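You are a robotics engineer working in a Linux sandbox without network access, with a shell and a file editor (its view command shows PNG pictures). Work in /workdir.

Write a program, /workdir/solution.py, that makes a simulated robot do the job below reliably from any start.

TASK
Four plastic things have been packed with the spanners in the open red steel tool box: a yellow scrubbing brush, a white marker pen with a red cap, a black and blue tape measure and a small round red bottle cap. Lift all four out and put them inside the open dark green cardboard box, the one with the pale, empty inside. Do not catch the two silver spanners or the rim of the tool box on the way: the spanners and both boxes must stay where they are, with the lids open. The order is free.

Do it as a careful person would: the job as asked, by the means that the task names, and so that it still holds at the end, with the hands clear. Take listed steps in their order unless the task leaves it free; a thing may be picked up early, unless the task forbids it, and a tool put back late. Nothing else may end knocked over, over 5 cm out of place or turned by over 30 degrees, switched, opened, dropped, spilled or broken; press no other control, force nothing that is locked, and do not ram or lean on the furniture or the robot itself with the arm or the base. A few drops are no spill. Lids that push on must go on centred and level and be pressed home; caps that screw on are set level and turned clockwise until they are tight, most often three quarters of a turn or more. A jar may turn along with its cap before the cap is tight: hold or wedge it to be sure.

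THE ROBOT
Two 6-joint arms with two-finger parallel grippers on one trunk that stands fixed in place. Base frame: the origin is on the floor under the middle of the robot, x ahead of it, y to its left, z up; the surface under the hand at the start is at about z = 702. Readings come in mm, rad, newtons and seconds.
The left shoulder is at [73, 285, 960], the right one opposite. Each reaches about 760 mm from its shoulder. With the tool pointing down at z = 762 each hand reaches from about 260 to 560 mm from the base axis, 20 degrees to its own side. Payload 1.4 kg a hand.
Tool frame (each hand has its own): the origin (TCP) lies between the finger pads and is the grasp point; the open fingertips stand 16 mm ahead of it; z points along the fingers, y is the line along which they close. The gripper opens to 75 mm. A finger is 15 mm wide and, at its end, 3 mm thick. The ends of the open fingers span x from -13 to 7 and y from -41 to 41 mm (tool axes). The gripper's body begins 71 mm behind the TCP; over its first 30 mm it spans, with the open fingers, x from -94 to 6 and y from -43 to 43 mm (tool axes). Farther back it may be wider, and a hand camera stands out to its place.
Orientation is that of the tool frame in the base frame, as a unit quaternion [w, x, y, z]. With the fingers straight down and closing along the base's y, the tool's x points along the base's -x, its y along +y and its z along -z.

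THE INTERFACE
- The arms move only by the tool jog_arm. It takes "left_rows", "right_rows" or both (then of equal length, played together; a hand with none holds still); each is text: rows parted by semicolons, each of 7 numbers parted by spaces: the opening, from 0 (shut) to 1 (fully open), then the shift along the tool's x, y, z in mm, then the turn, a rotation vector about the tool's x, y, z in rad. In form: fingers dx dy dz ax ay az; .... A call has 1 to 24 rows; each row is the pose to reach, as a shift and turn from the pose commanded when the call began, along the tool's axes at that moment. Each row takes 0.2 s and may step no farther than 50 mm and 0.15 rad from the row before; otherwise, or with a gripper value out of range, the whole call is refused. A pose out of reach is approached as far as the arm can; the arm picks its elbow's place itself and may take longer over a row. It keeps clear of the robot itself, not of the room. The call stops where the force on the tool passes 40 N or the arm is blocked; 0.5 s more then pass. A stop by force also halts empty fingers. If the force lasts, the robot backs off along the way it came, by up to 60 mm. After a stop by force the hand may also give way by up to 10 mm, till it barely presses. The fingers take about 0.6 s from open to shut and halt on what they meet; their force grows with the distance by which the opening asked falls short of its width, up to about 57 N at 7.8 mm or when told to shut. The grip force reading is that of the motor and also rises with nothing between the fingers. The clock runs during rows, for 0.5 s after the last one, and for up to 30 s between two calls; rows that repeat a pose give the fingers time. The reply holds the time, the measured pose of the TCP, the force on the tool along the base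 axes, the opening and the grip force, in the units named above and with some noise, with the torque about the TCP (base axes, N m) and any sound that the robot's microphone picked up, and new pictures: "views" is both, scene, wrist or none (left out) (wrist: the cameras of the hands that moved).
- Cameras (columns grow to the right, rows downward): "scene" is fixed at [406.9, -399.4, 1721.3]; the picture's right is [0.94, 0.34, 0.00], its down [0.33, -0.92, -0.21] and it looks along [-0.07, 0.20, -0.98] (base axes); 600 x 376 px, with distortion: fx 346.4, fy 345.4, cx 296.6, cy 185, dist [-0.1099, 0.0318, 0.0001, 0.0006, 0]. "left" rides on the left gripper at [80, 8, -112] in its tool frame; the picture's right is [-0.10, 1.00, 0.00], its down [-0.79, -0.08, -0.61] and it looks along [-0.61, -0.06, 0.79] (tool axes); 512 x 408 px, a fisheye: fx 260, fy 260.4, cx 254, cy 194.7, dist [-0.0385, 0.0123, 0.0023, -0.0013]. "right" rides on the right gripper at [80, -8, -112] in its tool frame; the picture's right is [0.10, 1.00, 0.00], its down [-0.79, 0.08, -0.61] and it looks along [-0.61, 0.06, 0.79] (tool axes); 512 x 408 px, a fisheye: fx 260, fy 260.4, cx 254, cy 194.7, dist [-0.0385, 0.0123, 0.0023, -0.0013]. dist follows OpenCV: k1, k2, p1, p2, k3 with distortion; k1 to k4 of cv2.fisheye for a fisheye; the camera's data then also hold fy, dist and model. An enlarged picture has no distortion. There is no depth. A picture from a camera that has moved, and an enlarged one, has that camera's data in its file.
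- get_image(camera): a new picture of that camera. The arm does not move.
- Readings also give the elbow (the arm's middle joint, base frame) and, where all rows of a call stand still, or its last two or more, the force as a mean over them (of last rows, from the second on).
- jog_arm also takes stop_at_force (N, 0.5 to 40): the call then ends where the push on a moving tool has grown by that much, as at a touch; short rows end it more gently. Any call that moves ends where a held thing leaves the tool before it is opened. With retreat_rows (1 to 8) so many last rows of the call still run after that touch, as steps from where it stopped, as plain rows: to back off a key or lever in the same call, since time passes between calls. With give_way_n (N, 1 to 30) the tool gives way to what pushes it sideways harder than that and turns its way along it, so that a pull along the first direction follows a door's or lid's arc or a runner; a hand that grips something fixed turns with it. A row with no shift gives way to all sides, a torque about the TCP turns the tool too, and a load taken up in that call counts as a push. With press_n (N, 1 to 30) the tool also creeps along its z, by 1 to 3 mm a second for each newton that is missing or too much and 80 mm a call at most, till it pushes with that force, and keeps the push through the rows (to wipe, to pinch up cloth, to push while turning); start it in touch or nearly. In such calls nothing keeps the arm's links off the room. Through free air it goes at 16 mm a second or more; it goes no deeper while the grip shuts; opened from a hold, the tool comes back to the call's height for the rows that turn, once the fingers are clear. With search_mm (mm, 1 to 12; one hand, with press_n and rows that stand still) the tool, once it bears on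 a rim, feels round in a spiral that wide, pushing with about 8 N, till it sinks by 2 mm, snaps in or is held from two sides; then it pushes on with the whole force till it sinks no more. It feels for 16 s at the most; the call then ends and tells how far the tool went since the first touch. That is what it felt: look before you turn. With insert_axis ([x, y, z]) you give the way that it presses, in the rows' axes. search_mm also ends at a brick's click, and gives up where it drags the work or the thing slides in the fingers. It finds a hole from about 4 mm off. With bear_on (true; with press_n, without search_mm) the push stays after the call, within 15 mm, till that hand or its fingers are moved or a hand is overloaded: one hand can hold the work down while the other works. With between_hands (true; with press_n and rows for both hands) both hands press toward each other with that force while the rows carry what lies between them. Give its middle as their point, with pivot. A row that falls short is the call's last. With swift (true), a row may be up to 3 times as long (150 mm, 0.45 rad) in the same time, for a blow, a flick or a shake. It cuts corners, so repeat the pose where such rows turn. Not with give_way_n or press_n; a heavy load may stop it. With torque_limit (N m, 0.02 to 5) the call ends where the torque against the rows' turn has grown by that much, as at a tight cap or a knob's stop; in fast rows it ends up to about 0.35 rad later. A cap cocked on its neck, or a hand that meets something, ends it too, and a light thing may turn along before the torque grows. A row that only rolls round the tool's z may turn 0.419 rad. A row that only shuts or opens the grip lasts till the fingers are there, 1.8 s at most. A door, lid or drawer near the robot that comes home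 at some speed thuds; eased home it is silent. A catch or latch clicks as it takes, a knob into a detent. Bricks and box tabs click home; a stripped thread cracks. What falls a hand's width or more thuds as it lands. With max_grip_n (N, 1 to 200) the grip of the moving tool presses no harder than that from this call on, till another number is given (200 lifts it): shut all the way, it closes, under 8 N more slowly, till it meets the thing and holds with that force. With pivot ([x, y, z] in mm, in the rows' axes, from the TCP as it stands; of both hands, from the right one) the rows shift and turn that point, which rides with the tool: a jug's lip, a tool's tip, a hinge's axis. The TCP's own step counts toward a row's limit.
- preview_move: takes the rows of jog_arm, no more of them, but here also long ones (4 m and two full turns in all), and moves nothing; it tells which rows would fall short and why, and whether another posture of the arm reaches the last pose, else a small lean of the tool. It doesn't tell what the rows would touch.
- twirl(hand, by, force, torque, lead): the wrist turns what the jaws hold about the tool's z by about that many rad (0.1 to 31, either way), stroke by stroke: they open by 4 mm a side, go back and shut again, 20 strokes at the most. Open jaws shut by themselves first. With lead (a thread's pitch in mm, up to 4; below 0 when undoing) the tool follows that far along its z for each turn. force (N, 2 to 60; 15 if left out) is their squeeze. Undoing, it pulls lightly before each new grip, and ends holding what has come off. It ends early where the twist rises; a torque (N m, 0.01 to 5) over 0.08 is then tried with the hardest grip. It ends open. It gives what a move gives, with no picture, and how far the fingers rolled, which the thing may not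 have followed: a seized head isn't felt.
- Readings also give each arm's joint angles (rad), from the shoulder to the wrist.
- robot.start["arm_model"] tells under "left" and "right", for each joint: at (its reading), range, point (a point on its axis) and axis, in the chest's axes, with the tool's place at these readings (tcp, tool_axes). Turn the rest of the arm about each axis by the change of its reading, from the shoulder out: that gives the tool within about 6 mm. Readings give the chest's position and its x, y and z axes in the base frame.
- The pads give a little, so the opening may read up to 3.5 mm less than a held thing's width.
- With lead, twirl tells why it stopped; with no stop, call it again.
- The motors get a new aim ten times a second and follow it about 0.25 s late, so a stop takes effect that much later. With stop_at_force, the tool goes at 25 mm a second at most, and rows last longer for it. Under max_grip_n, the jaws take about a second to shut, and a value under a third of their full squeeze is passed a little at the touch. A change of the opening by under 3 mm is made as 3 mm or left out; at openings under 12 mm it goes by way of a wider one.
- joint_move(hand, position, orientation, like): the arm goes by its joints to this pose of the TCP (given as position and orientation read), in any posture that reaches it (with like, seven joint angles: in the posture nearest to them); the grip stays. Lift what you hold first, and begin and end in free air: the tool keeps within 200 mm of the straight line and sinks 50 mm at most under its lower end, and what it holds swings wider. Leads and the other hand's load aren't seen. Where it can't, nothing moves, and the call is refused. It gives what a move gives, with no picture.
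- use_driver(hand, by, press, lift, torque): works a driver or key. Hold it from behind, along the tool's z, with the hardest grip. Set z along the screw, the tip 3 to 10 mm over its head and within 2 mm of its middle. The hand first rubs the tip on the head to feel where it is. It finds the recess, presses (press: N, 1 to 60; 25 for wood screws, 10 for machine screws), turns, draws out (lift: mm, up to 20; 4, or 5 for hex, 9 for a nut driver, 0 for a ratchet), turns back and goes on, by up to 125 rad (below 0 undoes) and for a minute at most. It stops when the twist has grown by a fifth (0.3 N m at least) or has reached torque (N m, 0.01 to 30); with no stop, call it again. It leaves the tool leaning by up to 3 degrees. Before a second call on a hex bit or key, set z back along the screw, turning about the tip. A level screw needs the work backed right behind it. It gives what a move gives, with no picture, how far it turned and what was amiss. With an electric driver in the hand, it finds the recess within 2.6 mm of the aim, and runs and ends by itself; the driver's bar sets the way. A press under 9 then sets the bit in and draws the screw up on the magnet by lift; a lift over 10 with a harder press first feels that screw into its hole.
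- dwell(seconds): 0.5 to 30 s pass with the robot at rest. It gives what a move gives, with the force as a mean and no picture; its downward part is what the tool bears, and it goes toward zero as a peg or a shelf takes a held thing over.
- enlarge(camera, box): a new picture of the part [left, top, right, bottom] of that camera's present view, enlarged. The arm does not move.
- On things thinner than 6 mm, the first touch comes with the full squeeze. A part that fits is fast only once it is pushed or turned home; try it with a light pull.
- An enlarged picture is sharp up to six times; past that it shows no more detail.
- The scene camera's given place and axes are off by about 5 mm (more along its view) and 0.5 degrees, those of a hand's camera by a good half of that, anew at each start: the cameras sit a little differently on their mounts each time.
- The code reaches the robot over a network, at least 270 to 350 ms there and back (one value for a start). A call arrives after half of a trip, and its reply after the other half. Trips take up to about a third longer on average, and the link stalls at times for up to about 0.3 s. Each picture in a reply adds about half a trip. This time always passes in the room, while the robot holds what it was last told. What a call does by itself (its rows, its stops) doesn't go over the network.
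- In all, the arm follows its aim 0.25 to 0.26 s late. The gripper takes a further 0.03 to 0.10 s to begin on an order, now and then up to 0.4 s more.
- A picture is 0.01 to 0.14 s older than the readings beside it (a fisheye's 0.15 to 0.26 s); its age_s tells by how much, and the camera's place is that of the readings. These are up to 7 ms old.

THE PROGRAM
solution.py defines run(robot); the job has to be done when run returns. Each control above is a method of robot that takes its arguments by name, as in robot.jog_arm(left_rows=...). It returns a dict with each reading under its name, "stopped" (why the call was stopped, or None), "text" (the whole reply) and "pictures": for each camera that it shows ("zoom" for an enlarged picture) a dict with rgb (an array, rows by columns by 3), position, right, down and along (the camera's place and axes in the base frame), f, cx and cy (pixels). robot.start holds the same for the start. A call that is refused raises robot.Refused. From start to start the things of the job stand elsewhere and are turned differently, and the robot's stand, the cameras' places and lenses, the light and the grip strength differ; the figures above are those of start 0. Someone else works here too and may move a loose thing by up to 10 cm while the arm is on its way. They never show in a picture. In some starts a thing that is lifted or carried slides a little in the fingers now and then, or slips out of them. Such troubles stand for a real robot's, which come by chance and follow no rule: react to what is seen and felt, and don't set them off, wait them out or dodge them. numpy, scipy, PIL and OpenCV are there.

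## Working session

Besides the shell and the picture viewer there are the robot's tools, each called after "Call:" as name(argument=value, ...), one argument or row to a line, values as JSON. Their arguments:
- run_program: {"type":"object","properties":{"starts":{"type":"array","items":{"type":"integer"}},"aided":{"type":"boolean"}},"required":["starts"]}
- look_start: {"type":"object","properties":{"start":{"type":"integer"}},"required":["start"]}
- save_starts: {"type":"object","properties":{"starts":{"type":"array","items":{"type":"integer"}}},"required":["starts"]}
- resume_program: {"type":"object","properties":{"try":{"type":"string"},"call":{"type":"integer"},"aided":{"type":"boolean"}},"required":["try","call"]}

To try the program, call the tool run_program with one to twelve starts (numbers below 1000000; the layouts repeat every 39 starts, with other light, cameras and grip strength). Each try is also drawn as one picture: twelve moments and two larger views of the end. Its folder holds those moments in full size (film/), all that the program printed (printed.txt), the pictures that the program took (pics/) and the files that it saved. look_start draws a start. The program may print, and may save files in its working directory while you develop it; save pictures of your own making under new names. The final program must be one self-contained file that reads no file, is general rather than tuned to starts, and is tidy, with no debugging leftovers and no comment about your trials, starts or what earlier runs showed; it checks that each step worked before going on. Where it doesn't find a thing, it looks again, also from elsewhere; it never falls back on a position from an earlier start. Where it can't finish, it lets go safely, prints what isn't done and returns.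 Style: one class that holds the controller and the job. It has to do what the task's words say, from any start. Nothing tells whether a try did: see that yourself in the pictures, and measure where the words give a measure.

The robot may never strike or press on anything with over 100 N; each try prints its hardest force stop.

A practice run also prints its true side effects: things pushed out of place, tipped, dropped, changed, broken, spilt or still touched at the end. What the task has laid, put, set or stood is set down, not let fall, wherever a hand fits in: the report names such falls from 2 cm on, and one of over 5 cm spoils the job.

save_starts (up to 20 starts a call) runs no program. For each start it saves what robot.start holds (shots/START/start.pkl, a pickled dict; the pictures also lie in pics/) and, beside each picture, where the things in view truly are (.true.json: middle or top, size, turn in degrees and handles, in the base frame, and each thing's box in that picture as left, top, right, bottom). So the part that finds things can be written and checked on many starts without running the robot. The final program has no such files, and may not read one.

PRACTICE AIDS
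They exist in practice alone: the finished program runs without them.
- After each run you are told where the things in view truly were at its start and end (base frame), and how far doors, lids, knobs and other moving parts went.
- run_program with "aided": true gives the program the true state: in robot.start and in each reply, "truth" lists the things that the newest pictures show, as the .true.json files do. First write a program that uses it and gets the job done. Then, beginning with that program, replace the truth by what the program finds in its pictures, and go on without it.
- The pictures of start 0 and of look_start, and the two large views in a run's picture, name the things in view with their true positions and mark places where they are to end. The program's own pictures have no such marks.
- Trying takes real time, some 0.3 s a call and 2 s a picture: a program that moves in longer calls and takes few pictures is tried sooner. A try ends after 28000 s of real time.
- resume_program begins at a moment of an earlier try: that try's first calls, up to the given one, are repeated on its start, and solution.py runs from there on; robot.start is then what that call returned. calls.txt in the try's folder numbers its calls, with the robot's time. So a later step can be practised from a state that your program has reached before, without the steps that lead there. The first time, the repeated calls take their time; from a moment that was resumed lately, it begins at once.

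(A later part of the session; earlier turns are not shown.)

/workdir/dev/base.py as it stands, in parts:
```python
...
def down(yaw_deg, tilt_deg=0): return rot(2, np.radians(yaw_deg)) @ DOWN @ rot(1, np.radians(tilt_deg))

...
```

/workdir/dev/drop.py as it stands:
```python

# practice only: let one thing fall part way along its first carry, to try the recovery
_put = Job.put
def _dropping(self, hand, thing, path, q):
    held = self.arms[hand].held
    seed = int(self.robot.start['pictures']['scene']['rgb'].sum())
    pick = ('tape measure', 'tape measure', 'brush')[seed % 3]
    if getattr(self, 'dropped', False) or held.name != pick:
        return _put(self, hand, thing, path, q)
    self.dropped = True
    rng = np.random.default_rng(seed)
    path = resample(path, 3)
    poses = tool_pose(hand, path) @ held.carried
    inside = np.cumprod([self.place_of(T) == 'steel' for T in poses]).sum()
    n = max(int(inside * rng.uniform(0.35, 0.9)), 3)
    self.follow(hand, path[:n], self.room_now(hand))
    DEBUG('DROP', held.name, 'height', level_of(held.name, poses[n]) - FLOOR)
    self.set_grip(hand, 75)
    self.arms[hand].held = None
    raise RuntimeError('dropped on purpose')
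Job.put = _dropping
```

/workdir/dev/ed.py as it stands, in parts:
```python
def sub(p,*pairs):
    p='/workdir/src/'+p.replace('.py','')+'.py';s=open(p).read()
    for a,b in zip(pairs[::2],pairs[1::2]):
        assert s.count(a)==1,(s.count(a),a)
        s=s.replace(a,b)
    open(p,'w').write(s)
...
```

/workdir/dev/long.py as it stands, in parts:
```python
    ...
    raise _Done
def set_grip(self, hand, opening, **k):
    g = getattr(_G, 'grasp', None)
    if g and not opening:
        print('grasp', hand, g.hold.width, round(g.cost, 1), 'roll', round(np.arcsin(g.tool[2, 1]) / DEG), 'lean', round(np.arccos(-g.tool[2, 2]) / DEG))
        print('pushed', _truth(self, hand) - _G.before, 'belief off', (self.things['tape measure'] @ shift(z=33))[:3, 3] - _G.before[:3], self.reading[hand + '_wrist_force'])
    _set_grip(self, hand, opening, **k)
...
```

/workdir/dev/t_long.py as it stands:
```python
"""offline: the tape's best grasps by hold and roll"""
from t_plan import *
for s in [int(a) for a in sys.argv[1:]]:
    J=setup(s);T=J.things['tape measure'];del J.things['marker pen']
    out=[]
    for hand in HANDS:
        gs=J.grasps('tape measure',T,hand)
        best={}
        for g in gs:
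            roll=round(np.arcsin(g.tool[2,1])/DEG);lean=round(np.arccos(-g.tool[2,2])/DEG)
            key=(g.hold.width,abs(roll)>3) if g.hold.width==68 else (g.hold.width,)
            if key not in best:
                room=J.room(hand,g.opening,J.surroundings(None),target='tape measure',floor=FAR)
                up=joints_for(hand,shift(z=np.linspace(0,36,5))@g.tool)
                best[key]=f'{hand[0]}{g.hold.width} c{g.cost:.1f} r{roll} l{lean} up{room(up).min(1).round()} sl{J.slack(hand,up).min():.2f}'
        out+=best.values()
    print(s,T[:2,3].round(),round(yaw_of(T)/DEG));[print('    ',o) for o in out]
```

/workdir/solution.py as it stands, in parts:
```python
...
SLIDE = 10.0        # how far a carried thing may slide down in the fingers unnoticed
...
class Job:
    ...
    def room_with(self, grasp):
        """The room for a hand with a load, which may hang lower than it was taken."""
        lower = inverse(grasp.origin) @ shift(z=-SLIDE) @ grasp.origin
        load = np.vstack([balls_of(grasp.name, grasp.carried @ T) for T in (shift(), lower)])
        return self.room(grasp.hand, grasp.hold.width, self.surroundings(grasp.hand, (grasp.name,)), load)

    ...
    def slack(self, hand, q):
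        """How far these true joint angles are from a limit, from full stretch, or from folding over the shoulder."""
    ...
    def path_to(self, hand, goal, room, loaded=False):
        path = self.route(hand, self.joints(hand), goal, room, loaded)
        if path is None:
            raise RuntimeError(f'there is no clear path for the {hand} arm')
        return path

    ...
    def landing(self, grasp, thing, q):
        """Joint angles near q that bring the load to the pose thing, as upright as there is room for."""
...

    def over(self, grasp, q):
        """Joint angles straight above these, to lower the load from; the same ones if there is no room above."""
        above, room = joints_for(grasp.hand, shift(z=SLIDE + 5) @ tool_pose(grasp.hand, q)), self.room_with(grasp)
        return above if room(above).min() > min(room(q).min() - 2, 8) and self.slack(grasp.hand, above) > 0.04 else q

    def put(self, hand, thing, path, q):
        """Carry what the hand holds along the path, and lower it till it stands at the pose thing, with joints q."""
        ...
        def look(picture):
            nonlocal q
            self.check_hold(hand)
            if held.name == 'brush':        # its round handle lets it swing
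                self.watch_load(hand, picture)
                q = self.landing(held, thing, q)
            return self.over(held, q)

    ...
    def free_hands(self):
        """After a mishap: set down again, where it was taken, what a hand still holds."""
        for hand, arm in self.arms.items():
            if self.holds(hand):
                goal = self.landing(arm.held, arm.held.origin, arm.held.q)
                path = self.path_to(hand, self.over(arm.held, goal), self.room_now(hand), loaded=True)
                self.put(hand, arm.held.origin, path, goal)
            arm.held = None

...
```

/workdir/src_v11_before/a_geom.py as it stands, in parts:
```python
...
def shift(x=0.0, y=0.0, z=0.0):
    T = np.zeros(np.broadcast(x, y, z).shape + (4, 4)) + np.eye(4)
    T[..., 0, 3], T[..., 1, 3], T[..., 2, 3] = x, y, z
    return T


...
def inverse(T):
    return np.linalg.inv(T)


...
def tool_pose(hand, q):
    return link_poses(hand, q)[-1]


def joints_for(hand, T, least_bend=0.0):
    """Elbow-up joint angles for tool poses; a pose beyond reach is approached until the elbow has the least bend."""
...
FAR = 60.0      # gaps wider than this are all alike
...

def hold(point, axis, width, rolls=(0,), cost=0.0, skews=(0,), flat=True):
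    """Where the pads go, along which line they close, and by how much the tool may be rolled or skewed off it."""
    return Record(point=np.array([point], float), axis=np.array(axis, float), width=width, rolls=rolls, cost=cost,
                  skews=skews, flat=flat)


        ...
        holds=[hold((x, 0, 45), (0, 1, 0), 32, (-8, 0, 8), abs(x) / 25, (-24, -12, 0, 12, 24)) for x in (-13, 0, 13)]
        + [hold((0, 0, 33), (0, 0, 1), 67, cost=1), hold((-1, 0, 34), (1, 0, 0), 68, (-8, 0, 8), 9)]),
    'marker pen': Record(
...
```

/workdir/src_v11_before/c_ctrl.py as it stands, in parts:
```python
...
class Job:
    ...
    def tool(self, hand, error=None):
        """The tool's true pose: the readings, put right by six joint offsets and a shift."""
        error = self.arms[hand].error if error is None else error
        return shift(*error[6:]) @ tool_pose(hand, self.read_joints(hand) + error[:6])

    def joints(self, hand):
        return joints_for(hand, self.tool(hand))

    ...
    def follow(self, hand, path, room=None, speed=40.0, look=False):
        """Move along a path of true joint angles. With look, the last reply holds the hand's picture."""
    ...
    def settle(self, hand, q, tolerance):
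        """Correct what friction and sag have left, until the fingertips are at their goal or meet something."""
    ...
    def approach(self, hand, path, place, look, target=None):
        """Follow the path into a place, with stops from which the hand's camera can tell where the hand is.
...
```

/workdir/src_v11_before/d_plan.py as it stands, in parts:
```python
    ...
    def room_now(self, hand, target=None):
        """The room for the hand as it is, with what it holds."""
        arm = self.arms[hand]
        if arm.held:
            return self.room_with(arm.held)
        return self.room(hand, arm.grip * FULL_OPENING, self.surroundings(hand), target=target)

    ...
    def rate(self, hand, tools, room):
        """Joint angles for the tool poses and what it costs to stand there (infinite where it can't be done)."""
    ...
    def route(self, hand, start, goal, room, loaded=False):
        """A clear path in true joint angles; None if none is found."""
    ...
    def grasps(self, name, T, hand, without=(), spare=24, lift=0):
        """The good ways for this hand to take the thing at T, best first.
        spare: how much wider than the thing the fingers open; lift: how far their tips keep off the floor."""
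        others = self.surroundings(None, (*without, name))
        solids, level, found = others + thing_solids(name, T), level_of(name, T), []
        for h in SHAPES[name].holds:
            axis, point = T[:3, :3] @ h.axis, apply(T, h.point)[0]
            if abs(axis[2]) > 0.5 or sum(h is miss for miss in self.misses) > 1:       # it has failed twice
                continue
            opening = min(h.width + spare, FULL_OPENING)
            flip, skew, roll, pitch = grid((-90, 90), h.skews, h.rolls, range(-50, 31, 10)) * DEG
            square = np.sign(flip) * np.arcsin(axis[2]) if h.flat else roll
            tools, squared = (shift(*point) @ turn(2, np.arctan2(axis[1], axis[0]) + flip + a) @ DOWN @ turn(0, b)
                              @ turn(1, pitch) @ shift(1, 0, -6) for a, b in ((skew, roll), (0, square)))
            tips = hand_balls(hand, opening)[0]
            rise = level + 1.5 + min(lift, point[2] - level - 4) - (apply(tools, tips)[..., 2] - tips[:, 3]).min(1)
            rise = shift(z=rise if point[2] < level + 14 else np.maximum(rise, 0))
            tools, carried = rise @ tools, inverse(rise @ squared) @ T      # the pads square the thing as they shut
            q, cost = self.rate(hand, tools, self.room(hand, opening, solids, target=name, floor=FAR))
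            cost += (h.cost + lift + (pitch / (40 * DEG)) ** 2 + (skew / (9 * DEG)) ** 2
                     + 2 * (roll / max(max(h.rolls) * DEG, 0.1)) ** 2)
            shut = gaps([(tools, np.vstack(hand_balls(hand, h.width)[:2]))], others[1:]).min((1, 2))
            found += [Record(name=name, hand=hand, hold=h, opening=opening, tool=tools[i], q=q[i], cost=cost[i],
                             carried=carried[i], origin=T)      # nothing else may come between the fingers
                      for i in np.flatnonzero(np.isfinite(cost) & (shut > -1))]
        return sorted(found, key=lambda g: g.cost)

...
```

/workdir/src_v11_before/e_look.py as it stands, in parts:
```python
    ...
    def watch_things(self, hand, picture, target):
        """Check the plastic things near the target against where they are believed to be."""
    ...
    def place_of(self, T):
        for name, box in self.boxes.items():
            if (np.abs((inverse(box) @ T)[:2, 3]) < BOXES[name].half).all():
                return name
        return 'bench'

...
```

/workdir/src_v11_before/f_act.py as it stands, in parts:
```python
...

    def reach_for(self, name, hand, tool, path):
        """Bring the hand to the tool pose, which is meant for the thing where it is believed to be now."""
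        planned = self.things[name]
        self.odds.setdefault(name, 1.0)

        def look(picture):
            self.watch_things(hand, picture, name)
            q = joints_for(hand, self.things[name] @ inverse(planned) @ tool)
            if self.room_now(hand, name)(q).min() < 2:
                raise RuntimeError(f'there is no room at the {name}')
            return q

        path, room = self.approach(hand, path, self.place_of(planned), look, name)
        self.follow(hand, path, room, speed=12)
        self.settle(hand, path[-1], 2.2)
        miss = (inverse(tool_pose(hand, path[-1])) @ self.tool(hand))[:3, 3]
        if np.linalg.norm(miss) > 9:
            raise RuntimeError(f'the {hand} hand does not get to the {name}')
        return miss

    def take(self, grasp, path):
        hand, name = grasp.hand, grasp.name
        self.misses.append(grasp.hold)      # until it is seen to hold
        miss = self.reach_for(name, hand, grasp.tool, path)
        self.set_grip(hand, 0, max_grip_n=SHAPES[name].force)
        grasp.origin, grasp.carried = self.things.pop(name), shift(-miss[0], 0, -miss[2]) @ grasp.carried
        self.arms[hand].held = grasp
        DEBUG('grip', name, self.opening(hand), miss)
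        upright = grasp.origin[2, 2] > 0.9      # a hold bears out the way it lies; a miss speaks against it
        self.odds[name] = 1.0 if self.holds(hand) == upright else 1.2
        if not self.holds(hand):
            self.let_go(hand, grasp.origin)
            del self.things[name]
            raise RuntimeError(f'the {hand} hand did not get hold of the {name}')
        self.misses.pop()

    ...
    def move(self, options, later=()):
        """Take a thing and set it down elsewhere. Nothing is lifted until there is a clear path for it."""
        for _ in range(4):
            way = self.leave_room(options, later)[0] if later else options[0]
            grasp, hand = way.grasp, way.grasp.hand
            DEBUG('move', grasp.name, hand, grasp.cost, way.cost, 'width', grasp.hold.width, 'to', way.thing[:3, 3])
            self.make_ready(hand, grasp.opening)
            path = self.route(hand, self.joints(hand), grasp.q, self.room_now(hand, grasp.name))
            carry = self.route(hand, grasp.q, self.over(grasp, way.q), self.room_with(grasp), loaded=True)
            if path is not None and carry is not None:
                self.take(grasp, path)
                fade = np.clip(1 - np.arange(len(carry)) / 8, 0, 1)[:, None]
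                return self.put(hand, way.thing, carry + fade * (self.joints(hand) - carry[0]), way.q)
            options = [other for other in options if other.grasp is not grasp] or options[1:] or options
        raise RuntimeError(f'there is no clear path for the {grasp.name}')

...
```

```bash
cd /workdir && cat > /tmp/e1.py <<'EOF'
from ed import *
sub('a_geom','''def hold(point, axis, width, rolls=(0,), cost=0.0, skews=(0,), flat=True):
    """Where the pads go, along which line they close, and by how much the tool may be rolled or skewed off it."""
    return Record(point=np.array([point], float), axis=np.array(axis, float), width=width, rolls=rolls, cost=cost,
                  skews=skews, flat=flat)''','''def hold(point, axis, width, rolls=(0,), cost=0.0, skews=(0,), flat=True, drop=0):
    """Where the pads go, along which line they close, and by how much the tool may be rolled or skewed off it.
    drop: where the open fingers barely fit round the thing, how far they have to come straight down on it."""
    return Record(point=np.array([point], float), axis=np.array(axis, float), width=width, rolls=rolls, cost=cost,
                  skews=skews, flat=flat, drop=drop)''')
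sub('a_geom','hold((-1, 0, 34), (1, 0, 0), 68, (-8, 0, 8), 9)','hold((-1, 0, 34), (1, 0, 0), 68, cost=9, drop=20)')
sub('d_plan','''            q, cost = self.rate(hand, tools, self.room(hand, opening, solids, target=name, floor=FAR))
            cost += (h.cost''','''            room = self.room(hand, opening, solids, target=name, floor=FAR)
            q, cost = self.rate(hand, tools, room)
            if h.drop:
                cost = np.maximum(cost, self.rate(hand, shift(z=h.drop) @ tools, room)[1])
            cost += (h.cost''')
sub('f_act','''    def reach_for(self, name, hand, tool, path):
        """Bring the hand to the tool pose, which is meant for the thing where it is believed to be now."""
        planned = self.things[name]
        self.odds.setdefault(name, 1.0)

        def look(picture):
            self.watch_things(hand, picture, name)
            q = joints_for(hand, self.things[name] @ inverse(planned) @ tool)
            if self.room_now(hand, name)(q).min() < 2:
                raise RuntimeError(f'there is no room at the {name}')
            return q

        path, room = self.approach(hand, path, self.place_of(planned), look, name)
        self.follow(hand, path, room, speed=12)
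        self.settle(hand, path[-1], 2.2)
        miss = (inverse(tool_pose(hand, path[-1])) @ self.tool(hand))[:3, 3]
''','''    def reach_for(self, name, hand, tool, path, drop=0):
        """Bring the hand to the tool pose, which is meant for the thing where it is believed to be now.
        With drop, the path ends that far above it and the hand then comes straight down."""
        planned = self.things[name]
        self.odds.setdefault(name, 1.0)

        def goal(height=0):
            return joints_for(hand, shift(z=height) @ self.things[name] @ inverse(planned) @ tool)

        def look(picture):
            self.watch_things(hand, picture, name)
            if self.room_now(hand, name)(goal()).min() < 2:
                raise RuntimeError(f'there is no room at the {name}')
            return goal(drop)

        path, room = self.approach(hand, path, self.place_of(planned), look, name)
        for stretch in [path, [path[-1], goal()]] if drop else [path]:
            self.follow(hand, stretch, room, speed=12)
            self.settle(hand, stretch[-1], 2.2)
        miss = (inverse(tool_pose(hand, goal())) @ self.tool(hand))[:3, 3]
''')
sub('f_act','miss = self.reach_for(name, hand, grasp.tool, path)','miss = self.reach_for(name, hand, grasp.tool, path, grasp.hold.drop)')
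sub('f_act','''            path = self.route(hand, self.joints(hand), grasp.q, self.room_now(hand, grasp.name))
''','''            ready = joints_for(hand, shift(z=grasp.hold.drop) @ grasp.tool)
            path = self.route(hand, self.joints(hand), ready, self.room_now(hand, grasp.name))
''')
EOF
./py /tmp/e1.py && ./py dev/t_long.py 55 18 26 28 32 33 36 2>&1 | tail -40; grep -n "def watch_things" -A32 src/e_look.py; grep -n "def locate" -A40 src/e_look.py
```

```text
55 [440.  40.] -90
     r68 c20.0 r0 l10 up[8. 8. 8. 4. 2.] sl0.17
     l68 c13.6 r0 l0 up[8. 8. 8. 8. 5.] sl0.32
     l32 c26.5 r0 l10 up[ 6. 10. 12. 16. 18.] sl0.46
18 [389.  40.] -90
     r68 c16.2 r0 l0 up[ 8.  8.  8.  7. -1.] sl0.23
     l68 c16.0 r0 l0 up[ 8.  8.  8.  7. -1.] sl0.63
     l32 c35.2 r0 l10 up[ 5.  7.  9. 10. 12.] sl0.21
26 [329. -57.] -90
     r32 c11.3 r0 l10 up[ 9. 14. 18. 19. 21.] sl0.57
     r68 c13.2 r0 l10 up[8. 8. 8. 8. 8.] sl0.59
     l32 c12.0 r0 l0 up[ 6. -1. -4. -5. -3.] sl0.56
     l68 c14.7 r0 l0 up[8. 8. 8. 8. 2.] sl0.55
28 [361.  40.] -90
     r68 c14.8 r0 l10 up[8. 8. 8. 8. 1.] sl0.14
     l68 c14.4 r0 l10 up[8. 8. 8. 8. 1.] sl0.48
32 [389. 140.] -90
     r32 c13.8 r0 l30 up[11. 11.  9.  8.  6.] sl0.07
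     r68 c24.6 r0 l50 up[7. 2. 6. 8. 8.] sl0.42
     l32 c10.1 r0 l10 up[ 9. 15. 17. 18. 19.] sl0.21
     l68 c12.8 r0 l0 up[8. 8. 8. 8. 8.] sl0.78
33 [429. 174.] -90
     r68 c23.4 r0 l50 up[7. 8. 8. 7. 5.] sl0.25
     l68 c13.0 r0 l0 up[8. 8. 8. 8. 8.] sl0.70
     l32 c16.4 r0 l10 up[ 5. 10. 14. 18. 19.] sl0.33
36 [379. 137.] -90
     r68 c13.5 r0 l30 up[8. 8. 8. 8. 8.] sl0.36
     r32 c17.5 r0 l30 up[  7.  -0.  -8. -16. -17.] sl0.62
     l32 c2.5 r0 l0 up[21. 21. 21. 21. 22.] sl0.82
     l68 c12.4 r0 l0 up[8. 8. 8. 8. 8.] sl0.80
90:    def watch_things(self, hand, picture, target):
91-        """Check the plastic things near the target against where they are believed to be."""
92-        view, place = self.hand_view(hand, picture), self.place_of(self.things[target])
93-        for name, T in list(self.things.items()):
94-            if name in TO_MOVE and self.place_of(T) == place:
95-                seen, agreed = recheck(view, name, T, self.blockers(hand, (name,)), place != 'steel')
96-                if agreed > (-0.1 if name == target else -0.5) and shift_between(seen, T) < 15:
97-                    if name == target:      # a close view tells the heading of long things only
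98-                        self.things[name] = seen if name in LONG else shift(*(seen - T)[:3, 3]) @ T
99-                elif not any(name == other and shift_between(T, pose) < 5 for other, pose in self.alarms):
100-                    self.alarms.append((name, T))       # if the survey finds it there after all, it is trusted
101-                    raise RuntimeError(f'the {name} is not where it was')
102-
103-    def watch_load(self, hand, picture):
104-        """Find how the load hangs in the fingers now, for it may have slid, tipped or rolled in them."""
105-        held, tool, view = self.arms[hand].held, self.tool(hand), self.hand_view(hand, picture)
106-        backdrop = view.pose @ shift(0, -30, 170) @ turn(0, np.pi)
107-        sheet = sheet_of(view, backdrop, (130, 170), 2.0, hand_solids(tool, self.opening(hand)))
108-        shape, pivot = SHAPES[held.name], shift(*held.hold.point[0])
109-        score, spread = scorer(sheet, shape), np.array([3, 3, 4 * DEG, 2 * DEG, 5 * DEG])
110-
111-        def carried(p):
112-            x, z, pitch, yaw, roll = p.T
113-            rolled = held.carried @ pivot @ turn(0, roll) @ inverse(pivot)
114-            return shift(x, 0, z) @ turn(1, pitch) @ turn(2, yaw) @ rolled
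115-
116-        def likelihood(p):
117-            return score(tool @ carried(p)) - 15 * ((p / spread) ** 2).sum(1)
118-
119-        best = climb(likelihood, np.zeros(5), spread, 12, 48)[0]
120-        DEBUG('load', best / [1, 1, DEG, DEG, DEG], judge(sheet, shape, tool @ carried(best))[2])
121-        if judge(sheet, shape, tool @ carried(best))[2] > 0.75:
122-            held.carried = carried(best)
27:    def locate(self, hand, picture, place):
28-        return self.watch_box(hand, picture) if place == 'card' else self.register(hand, picture, self.charts[place])
29-
30-    def doubt_now(self, hand):
31-        """The covariance of the arm's error, which grows with the change of posture since the last look."""
32-        arm = self.arms[hand]
33-        moved = 0 if arm.seen_at is None else np.linalg.norm((self.read_joints(hand) - arm.seen_at) * LEVER)
34-        return arm.doubt + np.diag((ARM_DOUBT * (0.03 + min(moved / 1600, 0.25))) ** 2)
35-
36-    def fit_arm(self, hand, picture, points, uv, prior, doubt):
37-        """The arm's error that best explains why the points show at uv, and the doubt that is left."""
38-        arm, view = self.arms[hand], view_of(picture)
39-
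40-        def shown(error):
41-            view.pose = self.tool(hand, error) @ arm.mount
42-            return pixels(view, points).ravel()
43-
44-        error = arm.error
45-        for _ in range(5):
46-            now = shown(error)
47-            slope = np.array([shown(error + step) - now for step in np.diag(ARM_DOUBT / 50)]).T / (ARM_DOUBT / 50)
48-            miss = uv.ravel() - now
49-            weight = min(25 / len(points), 1) / (1 + (miss / max(2 * np.median(np.abs(miss)), 1.5)) ** 2)
50-            left = inverse((slope.T * weight) @ slope + inverse(doubt))
51-            error = error + left @ ((slope.T * weight) @ miss + inverse(doubt) @ (prior - error))
52-        return error, left
53-
54-    def register(self, hand, picture, chart):
55-        """Put the arm's error right by matching the ground in the picture with a chart of it. False if it fails."""
56-        arm, q = self.arms[hand], self.read_joints(hand)
57-        prior, doubt = arm.error, self.doubt_now(hand)
58-        for step, size, reach in ((2.5, 8, 20 if arm.seen_at is None else 11), (1.8, 8, 5), (1.25, 10, 3)):
59-            view = self.hand_view(hand, picture)
60-            old = sheet_of(chart.view, chart.frame, chart.half, step, chart.blockers)
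61-            new = sheet_of(view, chart.frame, chart.half, step, self.blockers(hand))
62-            points, seen = matches(old, new, size, reach)
63-            agree = np.zeros(len(points), bool)
64-            if len(points) >= 8:
65-                agree = cv2.findHomography(points[:, :2], seen[:, :2], cv2.RANSAC, 1.3 * step)[1].ravel() > 0
66-            if agree.sum() < 14:
67-                arm.error = prior
```

```bash
cd /workdir && cp src_v11_before/*.py src/ && cat > /tmp/e2.py <<'EOF'
from ed import *
sub('a_geom','''def hold(point, axis, width, rolls=(0,), cost=0.0, skews=(0,), flat=True):
    """Where the pads go, along which line they close, and by how much the tool may be rolled or skewed off it."""
    return Record(point=np.array([point], float), axis=np.array(axis, float), width=width, rolls=rolls, cost=cost,
                  skews=skews, flat=flat)''','''def hold(point, axis, width, rolls=(0,), cost=0.0, skews=(0,), flat=True, drop=0):
    """Where the pads go, along which line they close, and by how much the tool may be rolled or skewed off it.
    drop: where the open fingers barely fit round the thing, from how high they should come straight down on it."""
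    return Record(point=np.array([point], float), axis=np.array(axis, float), width=width, rolls=rolls, cost=cost,
                  skews=skews, flat=flat, drop=drop)''')
sub('a_geom','hold((-1, 0, 34), (1, 0, 0), 68, (-8, 0, 8), 9)','hold((-1, 0, 34), (1, 0, 0), 68, cost=9, drop=18)')
sub('f_act','''    def over(self, grasp, q):
        """Joint angles straight above these, to lower the load from; the same ones if there is no room above."""
        above, room = joints_for(grasp.hand, shift(z=SLIDE + 5) @ tool_pose(grasp.hand, q)), self.room_with(grasp)
        return above if room(above).min() > min(room(q).min() - 2, 8) and self.slack(grasp.hand, above) > 0.04 else q

''','')
sub('f_act','''    def reach_for(self, name, hand, tool, path):
        """Bring the hand to the tool pose, which is meant for the thing where it is believed to be now."""
        planned = self.things[name]
        self.odds.setdefault(name, 1.0)

        def look(picture):
            self.watch_things(hand, picture, name)
            q = joints_for(hand, self.things[name] @ inverse(planned) @ tool)
            if self.room_now(hand, name)(q).min() < 2:
                raise RuntimeError(f'there is no room at the {name}')
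            return q

        path, room = self.approach(hand, path, self.place_of(planned), look, name)
        self.follow(hand, path, room, speed=12)
        self.settle(hand, path[-1], 2.2)
        miss = (inverse(tool_pose(hand, path[-1])) @ self.tool(hand))[:3, 3]
''','''    def over(self, hand, q, room, height=SLIDE + 5):
        """Joint angles straight above these, to come down from; the same ones if there is no room above."""
        above = joints_for(hand, shift(z=height) @ tool_pose(hand, q))
        return above if room(above).min() > min(room(q).min() - 2, 8) and self.slack(hand, above) > 0.04 else q

    def reach_for(self, name, hand, tool, path, drop=0):
        """Bring the hand to the tool pose, which is meant for the thing where it is believed to be now."""
        planned, q = self.things[name], joints_for(hand, tool)
        self.odds.setdefault(name, 1.0)

        def look(picture):
            nonlocal q
            self.watch_things(hand, picture, name)
            q, room = joints_for(hand, self.things[name] @ inverse(planned) @ tool), self.room_now(hand, name)
            if room(q).min() < 2:
                raise RuntimeError(f'there is no room at the {name}')
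            return self.over(hand, q, room, drop)

        path, room = self.approach(hand, path, self.place_of(planned), look, name)
        for stretch in (path, [path[-1], q]) if np.abs(path[-1] - q).max() > 0.005 else (path,):
            self.follow(hand, stretch, room, speed=12)
            self.settle(hand, stretch[-1], 2.2)
        miss = (inverse(tool_pose(hand, q)) @ self.tool(hand))[:3, 3]
''')
sub('f_act','miss = self.reach_for(name, hand, grasp.tool, path)','miss = self.reach_for(name, hand, grasp.tool, path, grasp.hold.drop)')
sub('f_act','return self.over(held, q)','return self.over(hand, q, self.room_with(held))')
sub('f_act','''            path = self.route(hand, self.joints(hand), grasp.q, self.room_now(hand, grasp.name))
            carry = self.route(hand, grasp.q, self.over(grasp, way.q), self.room_with(grasp), loaded=True)
''','''            empty, laden = self.room_now(hand, grasp.name), self.room_with(grasp)
            path = self.route(hand, self.joints(hand), self.over(hand, grasp.q, empty, grasp.hold.drop), empty)
            carry = self.route(hand, grasp.q, self.over(hand, way.q, laden), laden, loaded=True)
''')
sub('f_act','''                goal = self.landing(arm.held, arm.held.origin, arm.held.q)
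                path = self.path_to(hand, self.over(arm.held, goal), self.room_now(hand), loaded=True)
''','''                goal, room = self.landing(arm.held, arm.held.origin, arm.held.q), self.room_now(hand)
                path = self.path_to(hand, self.over(hand, goal, room), room, loaded=True)
''')
EOF
./py /tmp/e2.py && grep -n "over(" src/*.py dev/bench.py dev/drop.py; grep -n "^def joints_for" -A32 src/a_geom.py
sed -i "s/^def set_grip(self, hand, opening, \*\*k):/_over = Job.over\ndef over(self, hand, q, room, height=15):\n    r = _over(self, hand, q, room, height)\n    if height == 18: _G.over = r is not q\n    return r\nJob.over = over\n&/; s/print('pushed',/print('down', getattr(_G, 'over', None), 'pushed',/" dev/long.py; python dev/build.py dev && cat dev/long.py >> solution.py && python -m py_compile solution.py && echo ok
```

```text
src/f_act.py:8:    def over(self, hand, q, room, height=SLIDE + 5):
src/f_act.py:24:            return self.over(hand, q, room, drop)
src/f_act.py:75:            return self.over(hand, q, self.room_with(held))
src/f_act.py:110:            path = self.route(hand, self.joints(hand), self.over(hand, grasp.q, empty, grasp.hold.drop), empty)
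src/f_act.py:111:            carry = self.route(hand, grasp.q, self.over(hand, way.q, laden), laden, loaded=True)
src/f_act.py:145:                path = self.path_to(hand, self.over(hand, goal, room), room, loaded=True)
src/f_act.py:151:    def left_over(self):
src/f_act.py:156:        packed = [other for other in TO_MOVE if other not in self.left_over()]
src/f_act.py:177:        todo = sorted(self.left_over(), key=lambda name: (self.tries[name] - self.shifts[name]) // 4)
src/f_act.py:205:                if all(self.tries[name] >= 12 for name in self.left_over()):
src/f_act.py:210:        left = self.left_over()
107:def joints_for(hand, T, least_bend=0.0):
108-    """Elbow-up joint angles for tool poses; a pose beyond reach is approached until the elbow has the least bend."""
109-    s = SIDE[hand]
110-    W = shift(-60, 300 * s, -960) @ T @ inverse(FLANGE)
111-    azimuth = np.arctan2(W[..., 1, 3], W[..., 0, 3])
112-    W = turn(2, -azimuth) @ W
113-    pitch = np.arctan2(-W[..., 2, 0], W[..., 0, 0])
114-    out, up = W[..., 0, 3] - 20 - 74 * np.cos(pitch), W[..., 2, 3] + 74 * np.sin(pitch)
115-    a, b = 264.0, np.hypot(245, 60)
116-    bend = np.arccos(np.clip((out ** 2 + up ** 2 - a * a - b * b) / (2 * a * b), -1, np.cos(least_bend)))
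117-    shoulder = np.arctan2(out, up) - np.arctan2(b * np.sin(bend), a + b * np.cos(bend))
118-    elbow = bend + STRAIGHT
119-    return np.stack([s * azimuth, shoulder, elbow, pitch - shoulder - elbow + np.pi / 2,
120-                     np.pi / 2 - s * np.arcsin(np.clip(W[..., 1, 0], -1, 1)),
121-                     s * np.arctan2(-W[..., 1, 2], W[..., 1, 1])], -1)
122-
123-
124-def sag(hand, q):
125-    """How far one newton that hangs at the tool pulls each joint off its aim."""
126-    heights = tool_pose(hand, q + np.vstack([np.zeros(6), 1e-3 * np.eye(6)]))[:, 2, 3]
127-    return (heights[1:] - heights[0]) / STIFFNESS
128-
129-
130-def resample(path, step):
131-    """The same path through joint space, in even steps."""
132-    path = np.asarray(path, float)
133-    length = np.r_[0, np.cumsum(np.linalg.norm(np.diff(path, axis=0) * LEVER, axis=1))]
134-    at = np.linspace(0, length[-1], int(length[-1] / step) + 2)
135-    return np.stack([np.interp(at, length, column) for column in path.T], 1)
136-
137-
138-def beads(radius, *corners, gap=12.0):
139-    """Balls (x, y, z, radius) strung along a line through the corners."""
2016 lines
ok
```

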